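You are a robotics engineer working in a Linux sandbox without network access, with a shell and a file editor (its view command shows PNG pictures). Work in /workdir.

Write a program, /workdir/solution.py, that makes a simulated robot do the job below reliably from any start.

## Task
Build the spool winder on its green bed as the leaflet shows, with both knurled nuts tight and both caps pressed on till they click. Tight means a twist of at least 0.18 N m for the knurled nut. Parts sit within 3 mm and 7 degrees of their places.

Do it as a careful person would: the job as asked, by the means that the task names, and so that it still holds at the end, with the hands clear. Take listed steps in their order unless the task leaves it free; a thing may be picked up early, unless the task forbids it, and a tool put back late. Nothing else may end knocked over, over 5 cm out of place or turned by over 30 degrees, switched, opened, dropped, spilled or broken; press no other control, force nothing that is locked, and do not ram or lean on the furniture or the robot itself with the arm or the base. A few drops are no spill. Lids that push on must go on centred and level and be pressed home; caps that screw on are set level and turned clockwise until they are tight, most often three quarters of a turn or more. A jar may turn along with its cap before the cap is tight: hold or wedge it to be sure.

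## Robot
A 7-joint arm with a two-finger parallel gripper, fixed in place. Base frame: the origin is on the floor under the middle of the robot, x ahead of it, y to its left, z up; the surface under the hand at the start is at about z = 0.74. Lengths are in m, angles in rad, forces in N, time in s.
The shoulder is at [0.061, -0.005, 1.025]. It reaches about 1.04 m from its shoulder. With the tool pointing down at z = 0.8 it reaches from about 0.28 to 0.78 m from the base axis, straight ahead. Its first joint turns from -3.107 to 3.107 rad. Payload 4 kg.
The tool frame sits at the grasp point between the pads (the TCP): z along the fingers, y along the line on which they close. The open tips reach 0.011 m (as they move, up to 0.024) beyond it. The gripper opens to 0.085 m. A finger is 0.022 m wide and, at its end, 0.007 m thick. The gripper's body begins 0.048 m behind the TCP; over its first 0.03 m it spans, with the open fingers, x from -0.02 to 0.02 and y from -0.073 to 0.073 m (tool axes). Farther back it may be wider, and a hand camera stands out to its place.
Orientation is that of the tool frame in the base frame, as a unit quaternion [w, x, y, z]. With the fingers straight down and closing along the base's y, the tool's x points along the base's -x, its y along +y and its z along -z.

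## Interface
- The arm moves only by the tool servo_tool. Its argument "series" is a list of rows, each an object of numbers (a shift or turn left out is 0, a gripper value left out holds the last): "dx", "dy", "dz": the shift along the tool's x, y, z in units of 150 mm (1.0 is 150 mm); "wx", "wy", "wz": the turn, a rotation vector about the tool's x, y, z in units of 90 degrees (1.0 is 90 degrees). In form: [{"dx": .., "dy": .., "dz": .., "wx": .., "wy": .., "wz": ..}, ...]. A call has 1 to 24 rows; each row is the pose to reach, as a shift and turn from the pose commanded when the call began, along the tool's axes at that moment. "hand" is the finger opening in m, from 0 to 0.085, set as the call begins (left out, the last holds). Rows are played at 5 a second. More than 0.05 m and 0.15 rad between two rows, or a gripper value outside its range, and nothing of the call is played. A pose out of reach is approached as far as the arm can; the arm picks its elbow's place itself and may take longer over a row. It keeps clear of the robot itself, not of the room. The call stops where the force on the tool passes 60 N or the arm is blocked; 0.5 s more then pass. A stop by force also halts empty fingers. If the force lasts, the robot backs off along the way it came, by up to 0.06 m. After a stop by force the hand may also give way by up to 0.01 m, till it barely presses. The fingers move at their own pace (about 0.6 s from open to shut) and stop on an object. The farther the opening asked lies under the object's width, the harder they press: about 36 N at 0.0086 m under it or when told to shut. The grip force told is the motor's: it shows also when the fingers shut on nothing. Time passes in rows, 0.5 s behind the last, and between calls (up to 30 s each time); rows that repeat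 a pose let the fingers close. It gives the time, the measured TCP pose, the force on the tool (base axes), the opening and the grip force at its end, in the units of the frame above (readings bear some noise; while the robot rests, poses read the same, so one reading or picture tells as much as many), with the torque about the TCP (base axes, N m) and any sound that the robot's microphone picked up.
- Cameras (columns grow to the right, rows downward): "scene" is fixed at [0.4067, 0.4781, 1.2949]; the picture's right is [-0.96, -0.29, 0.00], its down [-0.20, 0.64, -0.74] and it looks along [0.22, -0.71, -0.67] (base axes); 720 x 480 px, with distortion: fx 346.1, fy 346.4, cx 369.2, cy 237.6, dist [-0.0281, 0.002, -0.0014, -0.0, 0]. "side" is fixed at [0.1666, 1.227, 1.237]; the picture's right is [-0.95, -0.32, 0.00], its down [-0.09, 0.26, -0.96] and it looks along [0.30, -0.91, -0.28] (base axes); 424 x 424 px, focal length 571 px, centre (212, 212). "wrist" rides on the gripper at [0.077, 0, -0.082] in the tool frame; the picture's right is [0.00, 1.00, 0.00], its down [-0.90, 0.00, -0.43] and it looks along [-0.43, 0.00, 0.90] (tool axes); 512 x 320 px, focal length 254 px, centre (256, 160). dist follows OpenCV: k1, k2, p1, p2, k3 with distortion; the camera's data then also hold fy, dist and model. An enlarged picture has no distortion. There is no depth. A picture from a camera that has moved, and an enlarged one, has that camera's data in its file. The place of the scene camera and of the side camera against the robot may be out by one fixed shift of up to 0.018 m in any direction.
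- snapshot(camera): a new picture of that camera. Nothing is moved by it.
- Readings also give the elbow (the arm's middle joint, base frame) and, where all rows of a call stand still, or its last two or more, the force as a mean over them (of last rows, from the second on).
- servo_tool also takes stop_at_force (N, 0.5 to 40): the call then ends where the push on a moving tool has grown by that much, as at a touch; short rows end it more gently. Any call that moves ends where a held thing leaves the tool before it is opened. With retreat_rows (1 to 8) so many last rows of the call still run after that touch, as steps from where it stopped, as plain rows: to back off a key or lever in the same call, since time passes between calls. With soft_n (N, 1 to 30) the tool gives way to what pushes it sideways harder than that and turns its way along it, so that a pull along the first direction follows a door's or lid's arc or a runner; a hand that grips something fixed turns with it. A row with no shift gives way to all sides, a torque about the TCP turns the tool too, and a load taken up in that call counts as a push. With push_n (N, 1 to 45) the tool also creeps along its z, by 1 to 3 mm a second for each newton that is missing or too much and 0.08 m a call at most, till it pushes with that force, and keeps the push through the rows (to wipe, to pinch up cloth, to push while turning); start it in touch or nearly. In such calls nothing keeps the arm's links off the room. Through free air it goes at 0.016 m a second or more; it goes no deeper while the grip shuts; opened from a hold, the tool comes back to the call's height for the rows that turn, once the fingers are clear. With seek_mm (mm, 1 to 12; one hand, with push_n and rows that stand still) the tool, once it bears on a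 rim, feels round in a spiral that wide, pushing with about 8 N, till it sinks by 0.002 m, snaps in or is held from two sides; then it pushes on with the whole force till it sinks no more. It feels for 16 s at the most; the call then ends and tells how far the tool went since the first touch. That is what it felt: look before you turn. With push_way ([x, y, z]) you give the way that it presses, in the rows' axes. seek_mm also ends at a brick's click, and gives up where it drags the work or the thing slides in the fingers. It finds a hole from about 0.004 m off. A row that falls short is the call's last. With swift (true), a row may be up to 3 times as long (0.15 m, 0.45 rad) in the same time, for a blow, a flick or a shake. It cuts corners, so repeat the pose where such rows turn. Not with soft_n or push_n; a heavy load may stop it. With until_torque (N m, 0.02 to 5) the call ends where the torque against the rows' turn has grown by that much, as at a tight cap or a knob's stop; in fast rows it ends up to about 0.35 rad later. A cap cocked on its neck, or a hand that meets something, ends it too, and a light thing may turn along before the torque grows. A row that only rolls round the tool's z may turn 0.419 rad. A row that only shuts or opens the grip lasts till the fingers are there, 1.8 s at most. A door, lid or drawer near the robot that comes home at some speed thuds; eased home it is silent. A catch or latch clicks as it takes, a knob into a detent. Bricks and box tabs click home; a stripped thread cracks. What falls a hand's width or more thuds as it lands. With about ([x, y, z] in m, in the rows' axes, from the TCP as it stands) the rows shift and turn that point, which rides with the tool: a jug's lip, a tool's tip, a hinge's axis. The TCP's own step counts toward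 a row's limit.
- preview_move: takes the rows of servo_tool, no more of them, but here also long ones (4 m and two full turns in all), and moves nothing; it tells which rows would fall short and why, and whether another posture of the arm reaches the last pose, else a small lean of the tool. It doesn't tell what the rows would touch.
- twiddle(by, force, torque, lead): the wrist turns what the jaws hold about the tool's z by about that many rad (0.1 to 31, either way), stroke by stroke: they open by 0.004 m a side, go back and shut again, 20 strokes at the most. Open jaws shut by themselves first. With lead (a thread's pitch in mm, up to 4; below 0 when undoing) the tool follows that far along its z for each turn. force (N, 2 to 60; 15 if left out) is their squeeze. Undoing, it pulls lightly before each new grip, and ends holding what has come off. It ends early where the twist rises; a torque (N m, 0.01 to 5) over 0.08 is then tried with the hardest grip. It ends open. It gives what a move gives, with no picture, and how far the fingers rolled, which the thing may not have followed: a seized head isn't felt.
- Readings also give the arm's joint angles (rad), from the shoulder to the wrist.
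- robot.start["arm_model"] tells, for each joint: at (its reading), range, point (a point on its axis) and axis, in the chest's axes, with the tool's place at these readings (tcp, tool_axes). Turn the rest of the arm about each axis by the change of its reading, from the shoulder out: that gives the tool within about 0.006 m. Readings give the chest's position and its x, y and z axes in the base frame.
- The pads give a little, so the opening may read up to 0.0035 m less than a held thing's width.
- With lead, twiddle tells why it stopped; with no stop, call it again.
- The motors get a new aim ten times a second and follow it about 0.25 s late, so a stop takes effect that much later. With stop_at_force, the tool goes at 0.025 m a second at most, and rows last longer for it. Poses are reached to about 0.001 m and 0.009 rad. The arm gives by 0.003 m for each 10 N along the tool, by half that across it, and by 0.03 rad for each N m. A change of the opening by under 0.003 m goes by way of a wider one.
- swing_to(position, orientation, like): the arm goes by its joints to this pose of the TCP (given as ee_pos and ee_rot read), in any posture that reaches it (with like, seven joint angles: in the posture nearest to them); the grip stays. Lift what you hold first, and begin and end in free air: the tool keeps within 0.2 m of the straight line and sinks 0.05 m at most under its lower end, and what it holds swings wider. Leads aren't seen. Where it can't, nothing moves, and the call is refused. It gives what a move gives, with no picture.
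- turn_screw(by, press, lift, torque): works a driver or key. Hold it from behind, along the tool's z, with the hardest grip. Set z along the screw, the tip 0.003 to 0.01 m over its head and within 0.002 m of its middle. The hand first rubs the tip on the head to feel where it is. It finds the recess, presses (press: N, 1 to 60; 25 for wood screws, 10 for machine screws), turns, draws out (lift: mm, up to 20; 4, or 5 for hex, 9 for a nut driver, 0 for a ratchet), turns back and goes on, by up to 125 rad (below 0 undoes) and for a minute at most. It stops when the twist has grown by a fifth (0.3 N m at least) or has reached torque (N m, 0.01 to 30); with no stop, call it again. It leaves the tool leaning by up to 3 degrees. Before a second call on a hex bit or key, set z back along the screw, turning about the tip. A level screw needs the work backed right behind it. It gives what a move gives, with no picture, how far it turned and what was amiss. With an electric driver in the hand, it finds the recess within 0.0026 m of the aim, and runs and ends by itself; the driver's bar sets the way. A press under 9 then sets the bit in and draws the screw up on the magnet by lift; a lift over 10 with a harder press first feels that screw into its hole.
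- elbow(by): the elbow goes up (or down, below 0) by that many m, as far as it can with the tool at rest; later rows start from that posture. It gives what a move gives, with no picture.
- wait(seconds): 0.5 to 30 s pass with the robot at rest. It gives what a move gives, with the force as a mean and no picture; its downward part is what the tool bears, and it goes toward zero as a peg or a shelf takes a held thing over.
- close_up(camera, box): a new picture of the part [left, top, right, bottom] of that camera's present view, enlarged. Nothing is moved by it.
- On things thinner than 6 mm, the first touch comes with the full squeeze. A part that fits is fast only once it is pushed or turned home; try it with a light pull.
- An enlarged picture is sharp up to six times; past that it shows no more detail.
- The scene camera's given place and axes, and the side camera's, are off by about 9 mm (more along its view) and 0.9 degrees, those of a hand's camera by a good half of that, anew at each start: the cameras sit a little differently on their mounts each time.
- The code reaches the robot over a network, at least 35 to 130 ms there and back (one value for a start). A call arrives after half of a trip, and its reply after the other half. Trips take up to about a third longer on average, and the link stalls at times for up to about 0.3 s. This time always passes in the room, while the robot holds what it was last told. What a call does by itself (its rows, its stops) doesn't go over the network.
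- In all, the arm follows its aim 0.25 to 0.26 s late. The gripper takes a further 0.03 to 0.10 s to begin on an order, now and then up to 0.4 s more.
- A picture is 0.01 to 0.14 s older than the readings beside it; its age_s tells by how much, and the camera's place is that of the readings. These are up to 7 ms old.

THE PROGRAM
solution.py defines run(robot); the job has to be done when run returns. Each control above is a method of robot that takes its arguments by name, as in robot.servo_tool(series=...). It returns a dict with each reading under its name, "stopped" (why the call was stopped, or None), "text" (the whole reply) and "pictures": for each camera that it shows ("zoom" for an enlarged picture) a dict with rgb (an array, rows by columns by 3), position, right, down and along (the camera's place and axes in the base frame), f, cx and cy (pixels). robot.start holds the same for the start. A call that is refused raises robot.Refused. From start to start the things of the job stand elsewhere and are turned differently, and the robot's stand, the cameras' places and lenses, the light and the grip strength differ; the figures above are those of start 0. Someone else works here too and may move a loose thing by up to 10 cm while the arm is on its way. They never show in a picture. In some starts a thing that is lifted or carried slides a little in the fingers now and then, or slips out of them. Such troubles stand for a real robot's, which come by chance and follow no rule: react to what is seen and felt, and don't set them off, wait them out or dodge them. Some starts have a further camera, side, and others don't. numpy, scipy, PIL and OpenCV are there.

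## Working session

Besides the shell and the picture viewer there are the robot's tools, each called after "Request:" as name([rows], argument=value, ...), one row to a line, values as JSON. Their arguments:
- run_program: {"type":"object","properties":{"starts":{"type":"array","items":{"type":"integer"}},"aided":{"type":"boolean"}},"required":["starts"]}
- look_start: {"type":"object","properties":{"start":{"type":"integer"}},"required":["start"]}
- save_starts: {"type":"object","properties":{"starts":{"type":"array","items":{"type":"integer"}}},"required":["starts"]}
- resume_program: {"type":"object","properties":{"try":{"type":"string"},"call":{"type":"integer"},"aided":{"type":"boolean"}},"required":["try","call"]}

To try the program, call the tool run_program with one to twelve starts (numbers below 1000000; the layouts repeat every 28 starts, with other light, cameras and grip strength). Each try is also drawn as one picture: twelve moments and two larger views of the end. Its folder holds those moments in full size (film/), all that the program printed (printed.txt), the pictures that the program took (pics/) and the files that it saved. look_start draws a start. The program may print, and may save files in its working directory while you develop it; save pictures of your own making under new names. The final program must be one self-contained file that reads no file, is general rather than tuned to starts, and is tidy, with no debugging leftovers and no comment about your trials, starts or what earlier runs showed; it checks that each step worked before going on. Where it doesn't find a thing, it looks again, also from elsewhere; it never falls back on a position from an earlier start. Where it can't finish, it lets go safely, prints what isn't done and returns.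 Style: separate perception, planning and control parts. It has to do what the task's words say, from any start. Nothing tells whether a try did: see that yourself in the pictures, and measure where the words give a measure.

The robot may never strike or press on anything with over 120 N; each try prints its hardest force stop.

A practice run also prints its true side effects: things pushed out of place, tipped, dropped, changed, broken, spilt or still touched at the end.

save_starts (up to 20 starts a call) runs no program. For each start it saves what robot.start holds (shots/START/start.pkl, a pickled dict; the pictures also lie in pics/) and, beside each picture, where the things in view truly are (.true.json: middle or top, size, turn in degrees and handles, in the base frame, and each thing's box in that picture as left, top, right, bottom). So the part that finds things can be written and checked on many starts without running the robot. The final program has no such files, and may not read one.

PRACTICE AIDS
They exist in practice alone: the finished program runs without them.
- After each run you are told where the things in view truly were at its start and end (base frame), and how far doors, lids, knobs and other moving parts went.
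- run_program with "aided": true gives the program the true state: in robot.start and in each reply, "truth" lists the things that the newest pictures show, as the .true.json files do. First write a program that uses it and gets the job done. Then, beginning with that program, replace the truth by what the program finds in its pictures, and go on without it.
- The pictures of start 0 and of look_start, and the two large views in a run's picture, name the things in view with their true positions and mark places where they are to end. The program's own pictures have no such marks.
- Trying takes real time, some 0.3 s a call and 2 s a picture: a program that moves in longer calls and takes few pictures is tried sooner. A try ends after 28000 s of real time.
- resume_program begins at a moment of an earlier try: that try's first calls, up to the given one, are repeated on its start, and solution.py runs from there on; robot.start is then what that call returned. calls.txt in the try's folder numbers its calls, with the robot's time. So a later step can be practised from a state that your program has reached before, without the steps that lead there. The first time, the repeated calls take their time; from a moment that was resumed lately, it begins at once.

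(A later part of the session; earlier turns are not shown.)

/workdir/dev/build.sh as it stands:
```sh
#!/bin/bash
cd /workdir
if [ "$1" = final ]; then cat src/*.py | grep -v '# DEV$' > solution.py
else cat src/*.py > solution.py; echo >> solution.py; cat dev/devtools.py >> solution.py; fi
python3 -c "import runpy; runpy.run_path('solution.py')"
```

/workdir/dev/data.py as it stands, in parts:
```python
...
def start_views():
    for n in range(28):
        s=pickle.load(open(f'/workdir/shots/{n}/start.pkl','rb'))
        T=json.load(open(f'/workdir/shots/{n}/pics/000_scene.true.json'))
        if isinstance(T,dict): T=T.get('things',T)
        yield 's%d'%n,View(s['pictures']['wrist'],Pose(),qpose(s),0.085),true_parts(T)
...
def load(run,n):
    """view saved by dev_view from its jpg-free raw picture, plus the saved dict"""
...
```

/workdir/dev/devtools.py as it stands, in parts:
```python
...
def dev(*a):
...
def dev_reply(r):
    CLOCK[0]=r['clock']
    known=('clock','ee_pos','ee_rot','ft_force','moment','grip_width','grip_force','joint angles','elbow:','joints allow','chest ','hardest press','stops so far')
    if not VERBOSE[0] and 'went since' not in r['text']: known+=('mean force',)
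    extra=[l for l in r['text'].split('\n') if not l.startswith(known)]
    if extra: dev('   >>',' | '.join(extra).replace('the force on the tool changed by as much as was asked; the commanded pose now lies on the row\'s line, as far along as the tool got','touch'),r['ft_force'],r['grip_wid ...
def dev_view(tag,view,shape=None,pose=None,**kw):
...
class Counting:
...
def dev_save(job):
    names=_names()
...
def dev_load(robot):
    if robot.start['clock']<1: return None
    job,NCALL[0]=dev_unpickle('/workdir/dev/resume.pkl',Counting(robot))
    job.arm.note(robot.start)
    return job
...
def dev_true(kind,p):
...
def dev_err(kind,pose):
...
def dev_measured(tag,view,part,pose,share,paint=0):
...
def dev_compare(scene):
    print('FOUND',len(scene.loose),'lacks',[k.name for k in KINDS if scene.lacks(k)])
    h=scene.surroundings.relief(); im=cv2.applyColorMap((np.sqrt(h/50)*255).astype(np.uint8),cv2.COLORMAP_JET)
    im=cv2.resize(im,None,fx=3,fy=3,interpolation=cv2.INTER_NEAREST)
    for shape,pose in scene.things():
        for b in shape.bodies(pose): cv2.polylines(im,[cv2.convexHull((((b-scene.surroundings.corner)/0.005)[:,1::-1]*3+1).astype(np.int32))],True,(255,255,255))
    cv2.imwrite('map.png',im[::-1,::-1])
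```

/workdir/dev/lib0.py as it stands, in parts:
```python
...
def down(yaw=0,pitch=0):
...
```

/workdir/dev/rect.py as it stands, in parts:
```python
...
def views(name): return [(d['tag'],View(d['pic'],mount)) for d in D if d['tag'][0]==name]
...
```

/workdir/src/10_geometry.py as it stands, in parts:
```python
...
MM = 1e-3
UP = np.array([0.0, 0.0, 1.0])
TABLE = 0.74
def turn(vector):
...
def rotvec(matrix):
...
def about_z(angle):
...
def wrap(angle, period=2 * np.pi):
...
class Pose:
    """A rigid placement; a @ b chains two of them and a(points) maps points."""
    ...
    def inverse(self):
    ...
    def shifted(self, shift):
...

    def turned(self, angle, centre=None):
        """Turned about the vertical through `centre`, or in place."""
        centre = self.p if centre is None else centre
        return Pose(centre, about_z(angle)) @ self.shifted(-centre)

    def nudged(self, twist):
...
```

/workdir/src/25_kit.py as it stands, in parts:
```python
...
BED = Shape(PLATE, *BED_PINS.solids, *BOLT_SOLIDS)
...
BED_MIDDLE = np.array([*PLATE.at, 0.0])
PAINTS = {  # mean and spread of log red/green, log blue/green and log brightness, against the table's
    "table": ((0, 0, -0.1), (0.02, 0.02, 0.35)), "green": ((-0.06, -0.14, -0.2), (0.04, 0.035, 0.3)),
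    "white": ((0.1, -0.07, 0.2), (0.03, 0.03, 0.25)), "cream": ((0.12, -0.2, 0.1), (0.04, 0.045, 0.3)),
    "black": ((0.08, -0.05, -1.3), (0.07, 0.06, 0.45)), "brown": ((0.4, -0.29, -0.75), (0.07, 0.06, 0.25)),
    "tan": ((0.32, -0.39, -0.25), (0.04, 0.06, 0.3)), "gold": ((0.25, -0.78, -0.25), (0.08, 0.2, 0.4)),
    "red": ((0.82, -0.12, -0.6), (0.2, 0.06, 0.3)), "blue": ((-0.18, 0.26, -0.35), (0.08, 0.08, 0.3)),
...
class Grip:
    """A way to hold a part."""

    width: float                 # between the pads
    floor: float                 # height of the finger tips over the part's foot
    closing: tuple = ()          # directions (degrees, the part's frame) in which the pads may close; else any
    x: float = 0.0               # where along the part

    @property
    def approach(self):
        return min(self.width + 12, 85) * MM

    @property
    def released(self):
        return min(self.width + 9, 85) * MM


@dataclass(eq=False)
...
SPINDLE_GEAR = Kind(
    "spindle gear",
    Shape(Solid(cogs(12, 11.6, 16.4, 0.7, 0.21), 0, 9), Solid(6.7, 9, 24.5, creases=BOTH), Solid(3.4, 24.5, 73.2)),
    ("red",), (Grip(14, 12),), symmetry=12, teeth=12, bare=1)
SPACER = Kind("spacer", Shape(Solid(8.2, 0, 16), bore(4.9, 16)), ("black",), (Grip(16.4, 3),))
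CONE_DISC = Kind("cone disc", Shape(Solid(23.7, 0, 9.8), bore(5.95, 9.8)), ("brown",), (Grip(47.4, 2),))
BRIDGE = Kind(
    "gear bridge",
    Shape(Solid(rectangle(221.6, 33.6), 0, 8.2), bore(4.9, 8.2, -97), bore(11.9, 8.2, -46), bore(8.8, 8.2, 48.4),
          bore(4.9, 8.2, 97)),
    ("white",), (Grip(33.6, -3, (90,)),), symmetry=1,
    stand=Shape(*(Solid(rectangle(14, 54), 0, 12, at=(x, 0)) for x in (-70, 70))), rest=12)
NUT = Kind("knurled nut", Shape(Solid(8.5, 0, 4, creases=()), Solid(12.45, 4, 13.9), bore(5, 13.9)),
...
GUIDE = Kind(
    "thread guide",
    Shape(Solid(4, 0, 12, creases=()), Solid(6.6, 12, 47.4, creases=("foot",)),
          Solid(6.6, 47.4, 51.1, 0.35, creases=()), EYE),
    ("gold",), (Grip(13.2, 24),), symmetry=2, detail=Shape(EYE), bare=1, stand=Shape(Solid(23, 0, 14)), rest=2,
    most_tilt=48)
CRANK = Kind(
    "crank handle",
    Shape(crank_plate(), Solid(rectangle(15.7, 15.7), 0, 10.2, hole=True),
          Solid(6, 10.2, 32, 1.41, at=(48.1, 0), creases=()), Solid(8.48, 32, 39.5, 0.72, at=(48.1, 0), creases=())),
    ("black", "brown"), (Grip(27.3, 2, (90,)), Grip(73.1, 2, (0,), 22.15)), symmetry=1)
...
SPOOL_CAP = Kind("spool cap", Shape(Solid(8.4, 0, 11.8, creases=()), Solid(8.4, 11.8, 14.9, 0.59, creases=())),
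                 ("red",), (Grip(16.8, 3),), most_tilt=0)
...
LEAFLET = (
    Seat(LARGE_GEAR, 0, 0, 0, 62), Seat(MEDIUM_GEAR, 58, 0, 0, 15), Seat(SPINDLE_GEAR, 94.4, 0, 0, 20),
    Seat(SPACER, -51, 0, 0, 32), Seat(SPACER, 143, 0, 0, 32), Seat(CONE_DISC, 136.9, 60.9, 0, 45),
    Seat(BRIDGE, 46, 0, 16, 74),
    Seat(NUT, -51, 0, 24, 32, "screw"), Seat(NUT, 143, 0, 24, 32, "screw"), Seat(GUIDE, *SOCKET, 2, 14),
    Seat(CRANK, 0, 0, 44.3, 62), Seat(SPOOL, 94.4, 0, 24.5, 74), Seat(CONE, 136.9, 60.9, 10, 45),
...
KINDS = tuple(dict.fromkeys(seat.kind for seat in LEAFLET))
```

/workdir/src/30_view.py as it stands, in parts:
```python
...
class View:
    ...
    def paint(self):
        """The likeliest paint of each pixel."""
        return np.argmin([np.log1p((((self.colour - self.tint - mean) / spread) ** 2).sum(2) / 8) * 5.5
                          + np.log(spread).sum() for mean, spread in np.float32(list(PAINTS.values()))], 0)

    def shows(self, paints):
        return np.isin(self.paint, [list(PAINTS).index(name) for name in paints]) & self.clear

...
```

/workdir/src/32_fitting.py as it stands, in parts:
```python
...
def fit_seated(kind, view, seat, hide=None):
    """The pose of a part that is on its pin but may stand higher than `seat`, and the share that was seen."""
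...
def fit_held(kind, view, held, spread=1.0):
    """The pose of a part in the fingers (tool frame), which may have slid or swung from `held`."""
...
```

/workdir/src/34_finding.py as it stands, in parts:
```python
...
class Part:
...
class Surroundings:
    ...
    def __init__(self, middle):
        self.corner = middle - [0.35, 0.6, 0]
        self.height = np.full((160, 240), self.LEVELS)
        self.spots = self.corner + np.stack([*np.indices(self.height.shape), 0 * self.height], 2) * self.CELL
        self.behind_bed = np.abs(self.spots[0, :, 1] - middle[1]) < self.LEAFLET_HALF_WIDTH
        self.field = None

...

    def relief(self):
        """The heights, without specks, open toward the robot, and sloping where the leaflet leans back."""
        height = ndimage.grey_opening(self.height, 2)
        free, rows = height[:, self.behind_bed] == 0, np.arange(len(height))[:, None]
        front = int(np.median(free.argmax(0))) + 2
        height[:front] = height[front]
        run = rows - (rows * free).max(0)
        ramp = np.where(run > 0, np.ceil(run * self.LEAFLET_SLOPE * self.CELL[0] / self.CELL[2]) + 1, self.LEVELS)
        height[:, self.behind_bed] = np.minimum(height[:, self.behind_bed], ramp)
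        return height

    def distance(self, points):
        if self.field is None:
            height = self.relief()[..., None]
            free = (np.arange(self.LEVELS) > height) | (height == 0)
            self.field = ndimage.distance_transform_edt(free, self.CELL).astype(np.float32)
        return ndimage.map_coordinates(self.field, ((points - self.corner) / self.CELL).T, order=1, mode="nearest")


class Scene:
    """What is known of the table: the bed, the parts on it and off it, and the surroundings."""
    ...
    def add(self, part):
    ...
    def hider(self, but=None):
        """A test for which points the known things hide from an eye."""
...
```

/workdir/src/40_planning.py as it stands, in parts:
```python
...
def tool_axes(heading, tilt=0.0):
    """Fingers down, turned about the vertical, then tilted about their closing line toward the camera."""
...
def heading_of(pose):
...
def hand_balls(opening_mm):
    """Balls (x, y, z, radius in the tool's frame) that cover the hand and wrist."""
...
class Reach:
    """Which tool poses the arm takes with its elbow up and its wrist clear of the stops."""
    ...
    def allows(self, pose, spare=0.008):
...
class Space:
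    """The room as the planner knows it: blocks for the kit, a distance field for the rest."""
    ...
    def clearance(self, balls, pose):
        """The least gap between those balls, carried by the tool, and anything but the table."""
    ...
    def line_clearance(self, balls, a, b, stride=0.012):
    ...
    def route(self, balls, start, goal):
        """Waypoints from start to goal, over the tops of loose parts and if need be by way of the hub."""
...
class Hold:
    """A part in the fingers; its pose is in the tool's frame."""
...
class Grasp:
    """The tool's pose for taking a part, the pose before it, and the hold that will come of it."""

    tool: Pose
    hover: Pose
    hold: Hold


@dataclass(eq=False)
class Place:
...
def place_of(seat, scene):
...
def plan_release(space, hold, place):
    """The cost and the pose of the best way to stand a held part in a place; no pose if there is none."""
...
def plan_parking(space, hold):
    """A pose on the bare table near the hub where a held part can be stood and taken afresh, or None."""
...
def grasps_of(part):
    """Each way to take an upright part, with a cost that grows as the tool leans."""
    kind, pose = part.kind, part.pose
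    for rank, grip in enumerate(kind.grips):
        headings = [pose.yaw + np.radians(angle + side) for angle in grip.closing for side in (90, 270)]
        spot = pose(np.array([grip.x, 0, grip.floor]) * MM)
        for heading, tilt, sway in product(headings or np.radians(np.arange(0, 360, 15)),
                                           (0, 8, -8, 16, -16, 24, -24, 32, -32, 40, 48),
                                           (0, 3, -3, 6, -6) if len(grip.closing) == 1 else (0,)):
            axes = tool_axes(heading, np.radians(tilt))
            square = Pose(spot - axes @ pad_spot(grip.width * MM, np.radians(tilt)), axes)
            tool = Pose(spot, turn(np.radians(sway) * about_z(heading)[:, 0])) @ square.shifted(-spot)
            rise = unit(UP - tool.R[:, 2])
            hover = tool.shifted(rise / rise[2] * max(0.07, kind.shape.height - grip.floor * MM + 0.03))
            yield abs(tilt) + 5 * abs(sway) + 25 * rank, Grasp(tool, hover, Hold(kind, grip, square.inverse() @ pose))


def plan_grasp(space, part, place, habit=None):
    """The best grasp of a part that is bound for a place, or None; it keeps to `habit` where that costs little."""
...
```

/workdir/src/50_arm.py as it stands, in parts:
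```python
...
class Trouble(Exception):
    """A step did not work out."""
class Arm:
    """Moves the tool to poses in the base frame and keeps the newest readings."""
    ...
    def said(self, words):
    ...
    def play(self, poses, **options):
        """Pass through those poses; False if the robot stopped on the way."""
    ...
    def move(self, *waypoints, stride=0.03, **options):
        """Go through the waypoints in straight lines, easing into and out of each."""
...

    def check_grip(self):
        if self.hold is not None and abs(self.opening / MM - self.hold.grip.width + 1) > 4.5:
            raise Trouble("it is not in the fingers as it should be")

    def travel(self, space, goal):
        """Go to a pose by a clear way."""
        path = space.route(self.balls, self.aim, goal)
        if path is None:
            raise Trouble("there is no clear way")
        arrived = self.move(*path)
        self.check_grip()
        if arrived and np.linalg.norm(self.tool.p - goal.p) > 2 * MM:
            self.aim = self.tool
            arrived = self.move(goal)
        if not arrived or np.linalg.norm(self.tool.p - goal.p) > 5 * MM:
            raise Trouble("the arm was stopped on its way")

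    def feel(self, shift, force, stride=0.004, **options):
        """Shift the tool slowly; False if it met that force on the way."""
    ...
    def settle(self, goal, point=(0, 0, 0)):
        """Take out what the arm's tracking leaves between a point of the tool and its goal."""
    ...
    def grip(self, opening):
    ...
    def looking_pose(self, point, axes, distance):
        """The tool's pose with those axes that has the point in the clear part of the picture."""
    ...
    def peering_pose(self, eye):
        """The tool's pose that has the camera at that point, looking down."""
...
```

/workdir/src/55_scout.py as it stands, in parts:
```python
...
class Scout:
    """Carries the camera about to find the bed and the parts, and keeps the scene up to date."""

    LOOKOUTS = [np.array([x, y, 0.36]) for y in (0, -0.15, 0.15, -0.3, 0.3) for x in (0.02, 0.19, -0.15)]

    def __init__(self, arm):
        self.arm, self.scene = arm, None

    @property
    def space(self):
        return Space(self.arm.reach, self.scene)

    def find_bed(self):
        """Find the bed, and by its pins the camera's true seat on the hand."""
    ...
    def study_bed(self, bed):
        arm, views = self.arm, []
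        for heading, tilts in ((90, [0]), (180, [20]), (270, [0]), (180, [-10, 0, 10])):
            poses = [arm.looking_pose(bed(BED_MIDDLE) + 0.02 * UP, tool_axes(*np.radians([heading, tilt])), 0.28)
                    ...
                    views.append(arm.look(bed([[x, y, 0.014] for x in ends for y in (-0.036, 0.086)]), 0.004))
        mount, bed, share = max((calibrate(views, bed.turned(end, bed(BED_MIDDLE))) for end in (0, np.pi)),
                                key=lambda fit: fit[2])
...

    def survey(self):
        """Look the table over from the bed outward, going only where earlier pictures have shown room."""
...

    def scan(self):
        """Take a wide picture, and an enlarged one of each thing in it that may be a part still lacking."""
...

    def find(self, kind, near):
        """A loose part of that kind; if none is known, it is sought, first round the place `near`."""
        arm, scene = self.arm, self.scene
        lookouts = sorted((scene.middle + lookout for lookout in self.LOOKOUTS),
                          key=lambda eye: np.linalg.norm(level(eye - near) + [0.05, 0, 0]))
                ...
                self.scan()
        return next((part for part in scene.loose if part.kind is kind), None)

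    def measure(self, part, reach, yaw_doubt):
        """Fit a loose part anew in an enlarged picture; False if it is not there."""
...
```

View /tmp/m.png

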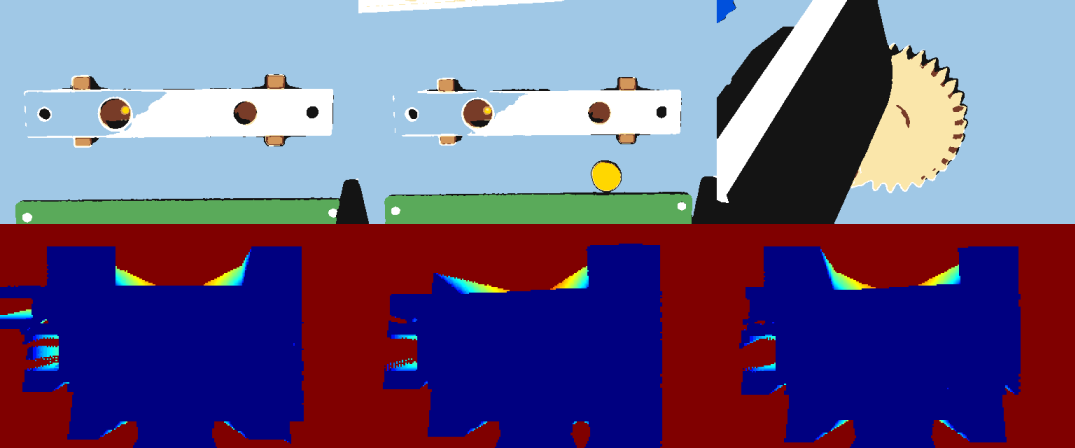

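```bash
cd /workdir; cat > dev/ed.py <<'E'
def sub(f,a,b,n=1):
    f='/workdir/src/'+f if '/' not in f else f
    s=open(f).read(); assert a in s,(f,a); open(f,'w').write(s.replace(a,b,n))
def between(f,a,b,new):
    f='/workdir/src/'+f; s=open(f).read(); i=s.index(a); j=s.index(b,i) if b else len(s); open(f,'w').write(s[:i]+new+s[j:])
E
python3 - <<'E'
exec(open('/workdir/dev/ed.py').read())
between('30_view.py','        """The likeliest paint of each pixel."""','    def shows','''        """The likeliest paint of each pixel; glare counts as white."""
        paint = np.argmin([np.log1p((((self.colour - self.tint - mean) / spread) ** 2).sum(2) / 8) * 5.5
                           + np.log(spread).sum() for mean, spread in np.float32(list(PAINTS.values()))], 0)
        return np.where(self.smooth.min(2) > 235, list(PAINTS).index("white"), paint)

''')
sub('34_finding.py','middle - [0.35, 0.6, 0]','middle - [0.3, 0.6, 0]')
sub('34_finding.py','(160, 240)','(150, 240)')
between('34_finding.py','    def relief(self):','    def distance','''    def relief(self):
        """The heights without specks. Nothing tall stands between the robot and bare table; the leaflet leans back."""
        height = ndimage.grey_opening(self.height, 2)
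        bare, rows = height == 0, np.arange(len(height))[:, None]
        height = np.where(rows < bare.argmax(0), np.minimum(height, self.LEVELS // 3), height)
        run = rows - (rows * bare).max(0)
        ramp = np.ceil(run * self.LEAFLET_SLOPE * self.CELL[0] / self.CELL[2]).astype(int) + 1
        return np.where((run > 0) & self.behind_bed, np.minimum(height, ramp), height)

''')
sub('55_scout.py','(0, -0.15, 0.15, -0.3, 0.3)','(0, -0.15, 0.15, -0.29, 0.29)')
between('55_scout.py','        for heading, tilts in','        mount, bed, share','''        middle = bed(BED_MIDDLE)
        for heading, tilts in ((90, [0]), (180, [20]), (270, [0]), (180, [-10, 0, 10])):
            poses = [arm.looking_pose(middle + 0.02 * UP, tool_axes(*np.radians([heading, tilt])), 0.28)
                     for tilt in tilts]
            for pose in list(filter(arm.reach.allows, poses))[:1]:
                arm.move(pose)
                for ends in ((-0.065, 0.06), (0.055, 0.178)):
                    views.append(arm.look(bed([[x, y, 0.014] for x in ends for y in (-0.036, 0.086)]), 0.004))
        for side in (-0.15, 0.15):
            arm.move(arm.peering_pose(middle + [-0.07, side, 0.3]))
            views.append(arm.look(bed(BED.hull)))
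''')
sub('55_scout.py','bed.turned(end, bed(BED_MIDDLE))','bed.turned(end, middle)')
between('55_scout.py','    def survey(self):','    def scan','''    def lookout(self, offset, known_free=False):
        """A pose for looking down from about that offset to the bed's middle, or None if there is no room."""
        arm, space = self.arm, self.space
        poses = (arm.peering_pose(self.scene.middle + offset * [share, 1, 1]) for share in (1, 0.75, 0.5))
        return next((pose for pose in poses if arm.reach.allows(pose)
                     and (known_free or space.clearance(hand_balls(85), pose) > 0.01)), None)

    def survey(self):
        """Look the table over from the bed outward, going only where earlier pictures have shown room."""
        for offset in self.LOOKOUTS:
            pose = self.lookout(offset, known_free=offset[1] == 0)
            if pose is not None:
                self.arm.move(pose)
                self.scan()
            else: dev('skip', offset)  # DEV

''')
between('55_scout.py','        lookouts = sorted(','        return next((part for','''        offsets = sorted(self.LOOKOUTS, key=lambda offset: np.linalg.norm(scene.middle + offset - near + [0.05, 0, 0]))
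        for offset in offsets + [offset - [0.05, 0.04, 0.08] for offset in offsets]:
            if any(part.kind is kind for part in scene.loose):
                break
            pose = self.lookout(offset)
            if pose is not None:
                arm.travel(self.space, pose)
                arm.grip(0.085)
                self.scan()
''')
E
cat > src/60_job.py <<'E'
# ---------------------------------------------------------------------------
# Control: handling parts
# ---------------------------------------------------------------------------

class Builder:
    """Takes the parts to their seats one by one, checks each, and tries again where one fails."""

    TRIES = 6
    TIGHT, TIGHTENING = 0.22, 0.28
    PITCH, THREAD = 1.25, 7.5

    def __init__(self, arm, scout):
        self.arm, self.scout, self.scene = arm, scout, scout.scene
        self.last_seen = self.scene.middle

    @property
    def space(self):
        return self.scout.space

    def install(self, seat):
        for _ in range(self.TRIES):
            dev_save(self); dev('=====', seat.kind.name)  # DEV
            try:
                self.fetch(seat)
                self.fit(seat)
                return
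            except Trouble as trouble:
                print(f"{seat.kind.name}: {trouble}")
                dev('TROUBLE', trouble); dev_truth(self.arm, seat.kind)  # DEV
                self.recover()
        raise Trouble(f"the {seat.kind.name} could not be fitted")

    def recover(self):
        """Get the hand empty and clear of everything."""
        arm = self.arm
        arm.aim = arm.tool
        if arm.hold is not None and arm.holds:
            arm.feel(0.07 * UP, 15, 0.005)
            self.park()
        else:
            self.last_seen = self.last_seen if arm.hold is None else arm.tool.p
            arm.hold = None
            arm.grip(arm.opening + 0.009)
            arm.feel(0.06 * UP, 15, 0.005)

    def fetch(self, seat):
        """End with the seat's part in the hand, held so that it can be fitted."""
        place = place_of(seat, self.scene)
        for _ in range(3):
            part = self.scout.find(seat.kind, self.last_seen)
            if part is None:
                raise Trouble("it was not found")
            self.take(part, place)
            hold = self.arm.hold
            if hold.tilt < seat.kind.most_tilt + 1 and plan_release(self.space, hold, place)[1] is not None:
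                return
            self.park()
        raise Trouble("no hold suits its seat")

    def sight(self, part, reach, yaw_doubt):
        self.last_seen = part.middle
        if not self.scout.measure(part, reach, yaw_doubt):
            self.scene.loose.remove(part)
            raise Trouble("it is no longer where it was")

    def approach(self, part, place):
        """Hover before a part, looking again until the grasp planned from what is seen stays the same."""
        arm, grasp = self.arm, None
        for look in range(4):
            former, grasp = grasp, plan_grasp(self.space, part, place, grasp)
            if grasp is None:
                self.scene.loose.remove(part)
                raise Trouble("there is no room to grasp it")
            arm.travel(self.space, grasp.hover)
            if former is not None and np.abs(former.tool.R - grasp.tool.R).max() < 0.1 or look == 3:
                return grasp
            arm.grip(grasp.hold.grip.approach)
            self.sight(part, 0.006, 0.15 if part.kind.symmetry == 1 else np.pi)

    def take(self, part, place):
        arm = self.arm
        grasp = self.approach(part, place)
        dev(' grasp heading %.0f tilt %.0f' % (np.degrees(heading_of(grasp.tool)), grasp.hold.tilt))  # DEV
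        arm.grip(grasp.hold.grip.approach)
        if not arm.feel(grasp.tool.p - arm.aim.p, 6, 0.005):
            raise Trouble("the fingers met something on the way down")
        planned = part.pose
        self.sight(part, 0.004, 0.05)
        arm.settle(grasp.tool.shifted(part.pose.p - planned.p))
        arm.grip(0)
        self.scene.loose.remove(part)
        arm.hold = grasp.hold
        arm.check_grip()
        self.scout.measure(part, 0.002, 0.05)
        arm.hold.pose = arm.tool.inverse() @ part.pose.leaned(grasp.sway, arm.tool.p)
        dev(' gripped', arm.opening, arm.reply['grip_force'], arm.force); dev_held(arm, True)  # DEV
        lifted = arm.feel(0.022 * UP, 25)
        arm.check_grip()
        if not lifted:
            raise Trouble("it does not come free")

    def park(self):
        """Stand the held part on the table and let go of it."""
        arm = self.arm
        goal = plan_parking(self.space, arm.hold)
        if goal is None:
            raise Trouble("there is no room to put it down")
        dev(' park', goal.p)  # DEV
        arm.travel(self.space, goal.shifted(0.03 * UP) @ arm.hold.pose.inverse())
        dev_held(arm)  # DEV
        arm.feel(-0.036 * UP, 4, 0.003)
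        arm.check_grip()
        part = Part(arm.hold.kind, Pose([*arm.load.p[:2], TABLE], about_z(arm.load.yaw)))
        self.let_go()
        self.scene.loose.insert(0, part)

    def let_go(self):
        """Ease off, open the fingers and draw them straight up."""
        arm = self.arm
        arm.play([arm.aim.shifted(0.3 * MM * np.clip(arm.force[2] - 2, 0, 30) * UP)] * 2)
        arm.grip(arm.hold.grip.released)
        arm.hold = None
        arm.feel(0.03 * UP, 10, 0.005)
        lifts = (arm.aim.shifted(height * UP) for height in (0.05, 0.035, 0.02))
        arm.move(next(filter(arm.reach.allows, lifts), arm.aim))

    def fit(self, seat):
        arm, place = self.arm, place_of(seat, self.scene)
        goal = plan_release(self.space, arm.hold, place)[1]
        arm.travel(self.space, goal.shifted((place.rise + 0.005) * UP) @ arm.hold.pose.inverse())
        dev_held(arm)  # DEV
        above = goal.shifted(place.rise * UP) @ arm.hold.pose.inverse()
        arm.move(above)
        arm.settle(above, arm.hold.pose.p)
        {"slide": self.slide_on, "screw": self.screw_on, "press": self.press_on}[seat.fastening](seat, goal)
        self.last_seen, pops = goal.p, arm.sounds.count("pop")
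        self.let_go()
        part = self.scout.find_seated(seat.kind, goal)
        if part is None:
            raise Trouble("it is not on its seat")
        if part.pose.p[2] - goal.p[2] > 2.5 * MM or arm.sounds.count("pop") > pops:
            self.scene.loose.insert(0, part)
            raise Trouble("it is not all the way down")
        self.scene.built.append(part)

    def height_over(self, goal):
        """How far the held part stands over its goal, in mm."""
        return (self.arm.load.p[2] - goal.p[2]) / MM

    def lower(self, goal, force=6):
        """Lower the held part until it bears on something, and tell how far it then stands over its goal."""
        self.arm.feel(-(self.height_over(goal) + 2.5) * MM * UP, force, 0.003)
        self.arm.check_grip()
        dev(' lowered', (self.arm.load.p - goal.p) * 1e3, self.arm.force)  # DEV
        return self.height_over(goal)

    def push(self, poses, force, **options):
        """Pass through those poses while pushing straight down."""
        return self.arm.play(poses, push_n=force, push_way=(-self.arm.aim.R[2]).tolist(), **options)

    def seek(self):
        """Feel round for the pin under the held part."""
        self.push([self.arm.aim] * 3, 8, seek_mm=4)

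    def wiggle(self, angle):
        """Turn the held part to and fro under a light push."""
        arm = self.arm
        self.push([arm.aim.turned(angle * np.sin(phase), arm.load.p) for phase in np.linspace(0, 2 * np.pi, 21)[1:]], 5)

    def slide_on(self, seat, goal):
        for attempt in range(6):
            height = self.lower(goal, 8 if attempt else 6)
            if height < 2:
                return
            if attempt in (2, 4) and seat.kind.symmetry:
                self.wiggle(seat.kind.play)
            elif attempt in (1, 3):
                self.seek()
        if height > seat.entry - seat.z - 4:
            raise Trouble("it does not go on")

    def screw_on(self, seat, goal):
        arm = self.arm
        for attempt in range(3):
            self.lower(goal)
            if attempt:
                self.seek()
            start = arm.aim
            self.push([arm.aim] * 4, 4)
            for _ in range(2):
                self.push([arm.aim.turned(-0.15 * k, arm.load.p) for k in range(1, 16)], 4)
            caught = not arm.feel(0.004 * UP, 4, 0.001)
            dev(' caught', caught, self.height_over(goal), arm.force)  # DEV
            arm.check_grip()
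            if caught:
                break
            arm.move(arm.aim.shifted(0.004 * UP), start.shifted(0.008 * UP))
        else:
            raise Trouble("its thread does not catch")
        arm.play([arm.aim.shifted(0.3 * MM * min(arm.force[2], 0) * UP)] * 2)
        for _ in range(7):
            arm.run("twiddle", by=31, force=15, torque=self.TIGHTENING, lead=self.PITCH)
            dev(' twiddled', (arm.load.p - goal.p) * 1e3)  # DEV
            if arm.said("shut on nothing"):
                raise Trouble("it came off its stud")
            if arm.said("twist at the wrist rose") and self.is_tight():
                return
        raise Trouble("it does not get tight")

    def is_tight(self):
        arm = self.arm
        arm.grip(0)
        arm.check_grip()
        start = arm.aim
        arm.play([start.turned(-0.02 * k) for k in range(1, 16)], until_torque=self.TIGHT)
        dev(' tight?', wrap(arm.tool.yaw - start.yaw), arm.reply['moment'])  # DEV
        return arm.said("the torque grew")

    def press_on(self, seat, goal):
        arm = self.arm
        heard = arm.sounds.count("snap")
        for attempt in range(3):
            if self.lower(goal) > 3 and self.lower(goal, 8) > 3:
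                self.seek()
            for force in (14, 20):
                if arm.sounds.count("snap") == heard and self.height_over(goal) < 4:
                    self.push([arm.aim] * 5, force)
                    dev(' pressed', force, self.height_over(goal), arm.force)  # DEV
            if arm.sounds.count("snap") > heard:
                return
        raise Trouble("it does not click")


def run(robot):
    robot = Counting(robot)  # DEV
    builder = dev_load(robot)  # DEV
    if builder is None:
        arm = Arm(robot)
        scout = Scout(arm)
        scout.find_bed()
        scout.survey()
        dev_compare(scout.scene)  # DEV
        builder = Builder(arm, scout)
    try:
        for seat in LEAFLET[len(builder.scene.built):]:
            builder.install(seat)
        print("done")
    except Trouble as trouble:
        print("Not done:", trouble)
E
python3 - <<'E'
exec(open('/workdir/dev/ed.py').read())
sub('10_geometry.py','''    def turned(self, angle, centre=None):
        """Turned about the vertical through `centre`, or in place."""
        centre = self.p if centre is None else centre
        return Pose(centre, about_z(angle)) @ self.shifted(-centre)
''','''    def leaned(self, vector, centre):
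        """Turned about a point by that rotation vector."""
        return Pose(centre, turn(vector)) @ self.shifted(-centre)

    def turned(self, angle, centre=None):
        """Turned about the vertical through `centre`, or in place."""
        return self.leaned(angle * UP, self.p if centre is None else centre)
''')
sub('40_planning.py','''            tool = Pose(spot, turn(np.radians(sway) * about_z(heading)[:, 0])) @ square.shifted(-spot)
''','''            aside = np.radians(sway) * about_z(heading)[:, 0]
            tool = square.leaned(aside, spot)
''')
sub('40_planning.py','''            yield abs(tilt) + 5 * abs(sway) + 25 * rank, Grasp(tool, hover, Hold(kind, grip, square.inverse() @ pose))''','''            hold = Hold(kind, grip, square.inverse() @ pose)
            yield abs(tilt) + 5 * abs(sway) + 25 * rank, Grasp(tool, hover, hold, aside)''')
sub('40_planning.py','''    hold: Hold

''','''    hold: Hold
    sway: np.ndarray             # the tool's lean along its closing line, to which the pads will turn the part

''')
sub('60_job.py','part.pose.leaned(grasp.sway, arm.tool.p)','part.pose.leaned(grasp.sway, part.middle)')
between('50_arm.py','    def check_grip','    def travel','''    @property
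    def holds(self):
        return self.hold is not None and abs(self.opening / MM + 1 - self.hold.grip.width) < 4.5

    def check_grip(self):
        if self.hold is not None and not self.holds:
            raise Trouble("it is not in the fingers")

''')
sub('25_kit.py','''
    @property
    def painted(self):''','''    play: float = 0.14           # radians by which it is turned to and fro to make it drop into place

    @property
    def painted(self):''')
sub('25_kit.py','for x in (-70, 70))), rest=12)','for x in (-70, 70))), rest=12, play=0.03)')
sub('25_kit.py','symmetry=12, teeth=12, bare=1)','symmetry=12, teeth=12, bare=1, play=0.2)')
s=open('/workdir/src/55_scout.py').read().rstrip('\n')+'''

    def find_seated(self, kind, goal):
        """The part that an enlarged picture shows on a seat, or None."""
        view = self.arm.look(goal(kind.shape.hull), 0.008)
        pose, share = fit_seated(kind, view, goal, self.scene.hider())
        dev_measured('seated', view, Part(kind, goal), pose, share)  # DEV
        return Part(kind, pose) if share > 0.4 else None


'''
open('/workdir/src/55_scout.py','w').write(s)
E
cat >> dev/devtools.py <<'E'
REF=[None]
def dev_held(arm,first=False):
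    h=arm.hold; view=arm.look(arm.load(h.kind.shape.hull),0.008)
    free,share=fit_held(h.kind,view,h.pose)
    if first: REF[0]=free
    ref=REF[0] or h.pose; w=arm.tool.R
    dev('  held',h.kind.name,'d',(free.p-ref.p)*1e3,np.degrees(rotvec(free.R@ref.R.T)),'s%.2f'%share,dev_err(h.kind,arm.load),arm.opening)
    dev_view('held0' if first else 'held',view,h.kind.shape,arm.load,f=view.f,tint=view.tint,kind=h.kind.name,truth=dev_true(h.kind,arm.load.p))
def dev_truth(arm,kind):
    if 'truth' not in arm.robot.start: return
    r=arm.robot.snapshot(camera='scene'); dev('  truth',[(t['centre'],t['yaw'],t['tilt']) for t in r['truth'] if t['name']==kind.name],'tool',arm.tool.p)
E
sed -i "s/Counting(robot))/robot)/" dev/devtools.py; sed -i "s/    print('FOUND'/    dev('FOUND'/" dev/devtools.py; dev/build.sh
cat > dev/plan_all.py <<'E'
exec(open('/workdir/dev/data.py').read())
import collections
class Sur:
    def __init__(s,g): s.g=g
    def distance(s,P):
        g=s.g; return np.minimum(P[:,1]-(g[1]-0.132), np.where(abs(P[:,1]-g[1]-0.285)<0.23,((g[0]+0.075-P[:,0])*0.81+(P[:,2]-0.74)*0.586),1))
    def is_bare(s,P): return s.distance(P).min()>0
    def exempt(s,b): pass
for n,(name,v,P) in enumerate(start_views()):
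    if len(sys.argv)>1 and str(n) not in sys.argv[1:]: continue
    st=pickle.load(open(f'/workdir/shots/{n}/start.pkl','rb')); reach=Reach(st)
    g=[p for k,p in P if k is GUIDE]
    if not g or len(P)<15: print(n,'incomplete',len(P))
    if not g: continue
    g=g[0].p; sc=Scene(Pose([g[0]-0.1605,g[1]+0.340,0.74],about_z(-np.pi/2))); sc.surroundings=Sur(g)
    for k,p in P: sc.add(Part(k,p))
    out=[]; t0=time.time(); cur=Pose(sc.middle+[0,0,0.3],tool_axes(np.pi))
    for seat in LEAFLET:
        part=next((p for p in sc.loose if p.kind is seat.kind),None); place=place_of(seat,sc)
        if part is None: sc.built.append(Part(seat.kind,Pose(place.spot,about_z(place.yaws[0])))); continue
        for it in range(3):
            sp=Space(reach,sc); gr=plan_grasp(sp,part,place)
            if gr is None: out.append(seat.kind.name+' NOGRASP'); sc.loose.remove(part); goal=None; break
            if sp.route(hand_balls(40),cur,gr.hover) is None: out.append(seat.kind.name+' NOROUTE1')
            sc.loose.remove(part); sp=Space(reach,sc); h=gr.hold; balls=np.r_[hand_balls(round(h.grip.width)),h.balls]
            goal=plan_release(sp,h,place)[1] if h.tilt<seat.kind.most_tilt+1 else None
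            if np.abs(gr.sway).max()>0 or h.grip is not seat.kind.grips[0] or h.tilt>30: out.append('%s sway%.0f g%d t%.0f'%(seat.kind.name,np.degrees(np.linalg.norm(gr.sway)),seat.kind.grips.index(h.grip),h.tilt))
            if goal is not None:
                cur=goal.shifted((place.rise+0.005)*UP)@h.pose.inverse()
                if sp.route(balls,gr.tool.shifted(0.022*UP),cur) is None: out.append(seat.kind.name+' NOROUTE2')
                cur=goal.shifted(0.07*UP)@h.pose.inverse(); break
            pk=plan_parking(sp,h); out.append('park '+seat.kind.name+('' if pk else ' NOPARK'))
            if pk is None: break
            if sp.route(balls,gr.tool.shifted(0.022*UP),pk.shifted(0.03*UP)@h.pose.inverse()) is None: out.append('NOROUTE3')
            cur=pk.shifted(0.08*UP)@h.pose.inverse(); part=Part(seat.kind,pk); sc.loose.insert(0,part)
        sc.built.append(Part(seat.kind,goal or Pose(place.spot,about_z(place.yaws[0]))))
    print(n,'%.0fs'%(time.time()-t0),out,flush=True)
E
python3 dev/plan_all.py
```

```text
0 21s ['park knurled nut']
1 21s ['park crank cap']
2 24s ['park knurled nut']
3 15s ['crank handle sway3 g0 t24', 'park spool cap']
4 15s []
5 30s ['park knurled nut', 'park crank cap']
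6 20s []
7 25s ['spindle gear NOGRASP', 'gear bridge NOGRASP', 'park crank cap', 'park spool cap']
8 21s []
9 28s ['spacer sway0 g0 t40', 'park spacer', 'park knurled nut', 'spool cap sway0 g0 t48', 'park spool cap']
10 27s ['cone disc NOGRASP']
11 30s []
12 29s ['spacer sway0 g0 t32', 'park spacer', 'park knurled nut']
13 20s []
14 33s ['spindle gear sway0 g0 t32', 'park spindle gear', 'park knurled nut']
15 19s ['gear bridge sway6 g0 t0', 'park crank cap']
16 22s ['park knurled nut', 'crank handle sway6 g1 t24']
17 20s []
18 16s []
19 18s []
20 17s ['park spool cap']
21 18s ['spacer sway0 g0 t32', 'park spacer', 'park knurled nut', 'park spool cap']
22 17s ['park knurled nut', 'crank handle sway6 g0 t24']
23 35s ['gear bridge sway3 g0 t16', 'park spool cap']
24 31s ['park knurled nut', 'park knurled nut']
Still running in the background as job /tmp/bash_jobs.1000/92cf2503d309 (pid 2973).
```

```bash
sleep 75; tail -3 /tmp/bash_jobs.1000/92cf2503d309/stdout; cd /workdir; python3 - <<'E'
exec(open('/workdir/dev/data.py').read())
for n,(name,v,P) in enumerate(start_views()):
    g=[p for k,p in P if k is GUIDE][0].p
    if n in (7,10,16,22,9):
        print(n,'bridge',g[0].round(3),(g[1]+.285).round(3),'wall',(g[1]-.135).round(3),[(k.name[:9],p.p[:2].round(3).tolist(),round(np.degrees(p.yaw))) for k,p in P if (n==7 and p.p[0]>0.72) or (n==10 and np.linalg.norm(p.p-[q for kk,q in P if kk is CONE_DISC][0].p)<0.12) or (n in(16,22) and k is CRANK) or (n==9 and k in (SPOOL_CAP,SPACER))])
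E
```

```text
25 30s []
26 19s ['park crank cap', 'spool cap NOGRASP']
27 25s ['park knurled nut']
7 bridge 0.74 0.08 wall -0.34 [('spindle g', [0.896, 0.344], 127), ('gear brid', [0.74, 0.08], -90), ('thread gu', [0.74, -0.205], -90), ('crank cap', [0.8, -0.249], 146), ('spool cap', [0.79, 0.028], 62)]
9 bridge 0.69 -0.17 wall -0.59 [('spacer', [0.818, -0.502], 158), ('spacer', [0.432, -0.191], 145), ('spool cap', [0.761, -0.36], 172)]
10 bridge 0.69 0.03 wall -0.39 [('cone disc', [0.833, -0.249], 158)]
16 bridge 0.74 0.08 wall -0.34 [('crank han', [0.804, 0.361], 81)]
22 bridge 0.69 0.13 wall -0.29 [('crank han', [0.733, 0.461], -91)]
```

```bash
cd /workdir; cat > /tmp/dbg.py <<'E'
src=open('/workdir/dev/plan_all.py').read(); exec(src[:src.index('for n,(name')])
for n,(name,v,P) in enumerate(start_views()):
  for nn,K in ((7,SPINDLE_GEAR),(7,BRIDGE),(10,CONE_DISC),(26,SPOOL_CAP)):
    if n!=nn: continue
    st=pickle.load(open(f'/workdir/shots/{n}/start.pkl','rb')); reach=Reach(st)
    g=[p for k,p in P if k is GUIDE][0].p; sc=Scene(Pose([g[0]-0.1605,g[1]+0.340,0.74],about_z(-np.pi/2))); sc.surroundings=Sur(g)
    for k,p in P: sc.add(Part(k,p))
    part=[p for p in sc.loose if p.kind is K][0]
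    sc.loose=[p for p in sc.loose if KINDS.index(p.kind)>=KINDS.index(K)]
    print(n,K.name,part.pose.p,'bridge',g[0],g[1]+.285,[(p.kind.name,(p.pose.p-part.pose.p)[:2].round(3)) for p in sc.loose if 0<np.linalg.norm(p.pose.p-part.pose.p)<0.1])
    sp=Space(reach,sc); res=[]
    for c,gr in grasps_of(part):
        al=[reach.allows(x) for x in (gr.tool,gr.hover,gr.tool.shifted(0.025*UP))]
        if al[0]:
            b=hand_balls(round(gr.hold.grip.approach/MM)); pts=gr.tool(b[:,:3])
            res.append((round(sp.clearance(b,gr.tool)*1e3,1),round(sp.line_clearance(b,gr.hover,gr.tool)*1e3,1),round((sc.surroundings.distance(pts)-b[:,3]).min()*1e3),round(((pts[:,2]-b[:,3]).min()-0.74)*1e3,1),al[1:],round(np.degrees(heading_of(gr.tool))),round(gr.hold.tilt)))
    print(len(res),sorted(res,reverse=True)[:4])
E
python3 /tmp/dbg.py
```

```text
7 spindle gear [0.9  0.34 0.74] bridge 0.74 0.07999999999999999 []
8 [(-26.2, -26.2, -26, np.float64(12.3), [True, True], 180, 48), (-29.8, -29.8, -30, np.float64(12.4), [True, True], 180, 40), (-35.9, -35.9, -36, np.float64(12.3), [True, True], -165, 48), (-39.3, -39.3, -39, np.float64(12.4), [True, True], -165, 40)]
7 gear bridge [0.74 0.08 0.75] bridge 0.74 0.07999999999999999 [('bare spool', array([-0.05, -0.01])), ('spool cap', array([ 0.05, -0.05]))]
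87 [(0.7, 0.7, 35, np.float64(7.3), [False, True], 90, 8), (0.7, 0.7, 35, np.float64(7.3), [False, True], -90, 8), (0.5, 0.5, 36, np.float64(7.3), [False, True], 90, 0), (0.5, 0.5, 36, np.float64(7.3), [False, True], -90, 0)]
10 cone disc [ 0.83 -0.25  0.74] bridge 0.69 0.02999999999999997 []
41 [(-6.0, -6.0, -6, np.float64(4.1), [True, True], 30, 24), (-6.0, -6.0, -6, np.float64(4.1), [True, True], -150, 24), (-7.1, -7.1, -7, np.float64(3.5), [True, True], -165, 48), (-8.8, -18.8, -9, np.float64(4.0), [True, True], 30, 32)]
26 spool cap [0.53 0.06 0.74] bridge 0.74 0.02999999999999997 []
212 [(2.1, 2.1, 229, np.float64(3.5), [np.False_, True], 180, 40), (0.5, 0.5, 227, np.float64(3.6), [True, True], 180, 24), (0.3, 0.3, 228, np.float64(3.5), [True, True], 180, 32), (-0.4, -0.4, 226, np.float64(3.4), [np.False_, True], 165, 48)]
```

```bash
cd /workdir; python3 - <<'E'
exec(open('/workdir/dev/ed.py').read())
sub('25_kit.py','(Grip(14, 12),)','(Grip(14, 12), Grip(6.8, 42))')
sub('25_kit.py','(Grip(33.6, -3, (90,)),), symmetry=1,','tuple(Grip(33.6, -3, (90,), x) for x in (0, 20, -20)), symmetry=1,')
E
dev/build.sh
```

```text
(no output)
```

Request:
run_program(starts=[7,26,10], aided=true)

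```text
start 7: the program ran to its end; ended at 1252 s after 582 calls; force stops 0; side effects: none; picture: runs/018_start7/film.png
truly, at the start (base frame, m): large gear middle [0.611, 0.257, 0.767], turned -49.0 degrees; medium gear middle [0.508, 0.262, 0.748], turned -44.0 degrees; spindle gear middle [0.896, 0.344, 0.777], turned 127.0 degrees; gear bridge middle [0.74, 0.08, 0.756], turned -90.0 degrees; spacer middle [0.453, -0.103, 0.748], turned 79.0 degrees; spacer middle [0.477, 0.011, 0.748], turned -47.0 degrees; crank handle middle [0.653, 0.354, 0.76], turned 22.0 degrees; bare spool middle [0.69, 0.07, 0.76], turned -109.0 degrees; thread guide middle [0.74, -0.205, 0.774], turned -90.0 degrees; cone disc middle [0.573, -0.254, 0.745], turned 125.0 degrees; silk cone middle [0.554, -0.11, 0.777], turned 15.0 degrees; knurled nut middle [0.481, 0.103, 0.747], turned -140.0 degrees; knurled nut middle [0.625, -0.138, 0.747], turned 17.0 degrees; crank cap middle [0.8, -0.249, 0.747], turned 146.0 degrees; spool cap middle [0.79, 0.028, 0.747], turned 62.0 degrees; floss card middle [0.559, 0.497, 0.763], turned -90.0 degrees
truly, at the end (base frame, m): large gear middle [0.58, 0.135, 0.779], turned -90.0 degrees; medium gear middle [0.58, 0.077, 0.76], turned 2.0 degrees; spindle gear middle [0.58, 0.04, 0.789], turned 85.0 degrees; gear bridge middle [0.58, 0.089, 0.772], turned -90.0 degrees; spacer middle [0.579, 0.186, 0.76], turned 166.0 degrees; spacer middle [0.58, -0.008, 0.76], turned 12.0 degrees; crank handle middle [0.58, 0.112, 0.816], turned -90.0 degrees; bare spool middle [0.58, 0.04, 0.798], turned -69.0 degrees; thread guide middle [0.647, 0.068, 0.786], turned -91.0 degrees; cone disc middle [0.642, -0.002,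 0.757], turned 140.0 degrees; silk cone middle [0.641, -0.003, 0.799], turned 35.0 degrees; knurled nut middle [0.58, 0.186, 0.783], turned -8.0 degrees; knurled nut middle [0.58, -0.008, 0.783], turned -155.0 degrees; crank cap middle [0.58, 0.135, 0.814], turned 56.0 degrees; spool cap middle [0.58, 0.04, 0.826], turned 52.0 degrees; spool winder leaflet middle [0.929, 0.08, 0.873], turned -90.0 degrees
large gear: it is no longer where it was
spacer: it is not in the fingers
knurled nut: it is not in the fingers
done

start 26: the program ran to its end; ended at 1324 s after 590 calls; force stops 0; side effects: none; picture: runs/018_start26/film.png
truly, at the start (base frame, m): large gear middle [0.706, 0.215, 0.767], turned -1.0 degrees; medium gear middle [0.509, 0.355, 0.748], turned -48.0 degrees; spindle gear middle [0.821, 0.341, 0.777], turned 179.0 degrees; gear bridge middle [0.74, 0.03, 0.756], turned -90.0 degrees; spacer middle [0.752, -0.207, 0.748], turned 34.0 degrees; spacer middle [0.697, -0.302, 0.748], turned 154.0 degrees; crank handle middle [0.462, 0.117, 0.76], turned -29.0 degrees; bare spool middle [0.486, -0.258, 0.76], turned -163.0 degrees; thread guide middle [0.74, -0.255, 0.774], turned -90.0 degrees; cone disc middle [0.413, -0.068, 0.745], turned 130.0 degrees; silk cone middle [0.471, 0.023, 0.777], turned 57.0 degrees; knurled nut middle [0.5, -0.2, 0.747], turned -171.0 degrees; knurled nut middle [0.546, -0.141, 0.747], turned 115.0 degrees; crank cap middle [0.791, 0.085, 0.747], turned -114.0 degrees; spool cap middle [0.53, 0.059, 0.747], turned 164.0 degrees
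truly, at the end (base frame, m): large gear middle [0.58, 0.086, 0.779], turned -91.0 degrees; medium gear middle [0.58, 0.028, 0.76], turned 2.0 degrees; spindle gear middle [0.58, -0.009, 0.789], turned 145.0 degrees; gear bridge middle [0.579, 0.04, 0.772], turned -90.0 degrees; spacer middle [0.58, 0.137, 0.76], turned 18.0 degrees; crank handle middle [0.58, 0.062, 0.816], turned -91.0 degrees; bare spool middle [0.58, -0.008, 0.798], turned 176.0 degrees; thread guide middle [0.647, 0.019, 0.786], turned -91.0 degrees; cone disc middle [0.641, -0.051, 0.757], turned 139.0 degrees; silk cone middle [0.641, -0.05, 0.799], turned 57.0 degrees; knurled nut middle [0.58, -0.058, 0.783], turned 26.0 degrees; knurled nut middle [0.58, 0.136, 0.783], turned -80.0 degrees; crank cap middle [0.58, 0.085, 0.814], turned -126.0 degrees; spool cap middle [0.53, 0.059, 0.747], turned 164.0 degrees
spacer: it is not all the way down
spacer: it is not all the way down
cone disc: it is not in the fingers
spool cap: there is no room to grasp it
spool cap: there is no room to grasp it
spool cap: there is no room to grasp it
spool cap: there is no room to grasp it
spool cap: there is no room to grasp it
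spool cap: there is no room to grasp it
Not done: the spool cap could not be fitted

start 10: the program ran to its end; ended at 1703 s after 595 calls; force stops 0; side effects: none; picture: runs/018_start10/film.png
truly, at the start (base frame, m): large gear middle [0.5, 0.197, 0.767], turned 107.0 degrees; medium gear middle [0.401, 0.32, 0.748], turned -148.0 degrees; spindle gear middle [0.724, 0.209, 0.777], turned 68.0 degrees; gear bridge middle [0.691, 0.033, 0.756], turned -87.0 degrees; spacer middle [0.457, -0.135, 0.748], turned -99.0 degrees; spacer middle [0.417, 0.041, 0.748], turned -108.0 degrees; crank handle middle [0.653, 0.259, 0.76], turned 107.0 degrees; bare spool middle [0.395, -0.234, 0.76], turned 87.0 degrees; thread guide middle [0.69, -0.255, 0.774], turned -90.0 degrees; cone disc middle [0.833, -0.249, 0.745], turned 158.0 degrees; silk cone middle [0.483, -0.232, 0.777], turned -106.0 degrees; knurled nut middle [0.628, -0.243, 0.747], turned 121.0 degrees; knurled nut middle [0.644, -0.164, 0.747], turned 15.0 degrees; crank cap middle [0.67, -0.112, 0.747], turned 81.0 degrees; spool cap middle [0.398, -0.051, 0.747], turned -77.0 degrees
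truly, at the end (base frame, m): large gear middle [0.53, 0.085, 0.779], turned 87.0 degrees; medium gear middle [0.53, 0.027, 0.76], turned 44.0 degrees; spindle gear middle [0.53, -0.009, 0.789], turned 53.0 degrees; gear bridge middle [0.53, 0.04, 0.772], turned -90.0 degrees; spacer middle [0.53, -0.058, 0.76], turned -119.0 degrees; spacer middle [0.53, 0.137, 0.76], turned -18.0 degrees; crank handle middle [0.653, 0.259, 0.76], turned 107.0 degrees; bare spool middle [0.395, -0.234, 0.76], turned 87.0 degrees; thread guide middle [0.69, -0.255, 0.774], turned -90.0 degrees; cone disc middle [0.591, -0.052, 0.757], turned 139.0 degrees; silk cone middle [0.483, -0.232, 0.777], turned -106.0 degrees; knurled nut middle [0.433, 0.03, 0.747], turned 149.0 degrees; knurled nut middle [0.53, 0.136, 0.783], turned -176.0 degrees; crank cap middle [0.67, -0.112, 0.747], turned 81.0 degrees; spool cap middle [0.398, -0.051, 0.747], turned -77.0 degrees; floss card middle [0.509, 0.447, 0.763], turned -90.0 degrees
medium gear: it is not in the fingers
gear bridge: it is not in the fingers
knurled nut: it came off its stud
knurled nut: its thread does not catch
knurled nut: its thread does not catch
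knurled nut: its thread does not catch
knurled nut: its thread does not catch
knurled nut: its thread does not catch
Not done: the knurled nut could not be fitted
```

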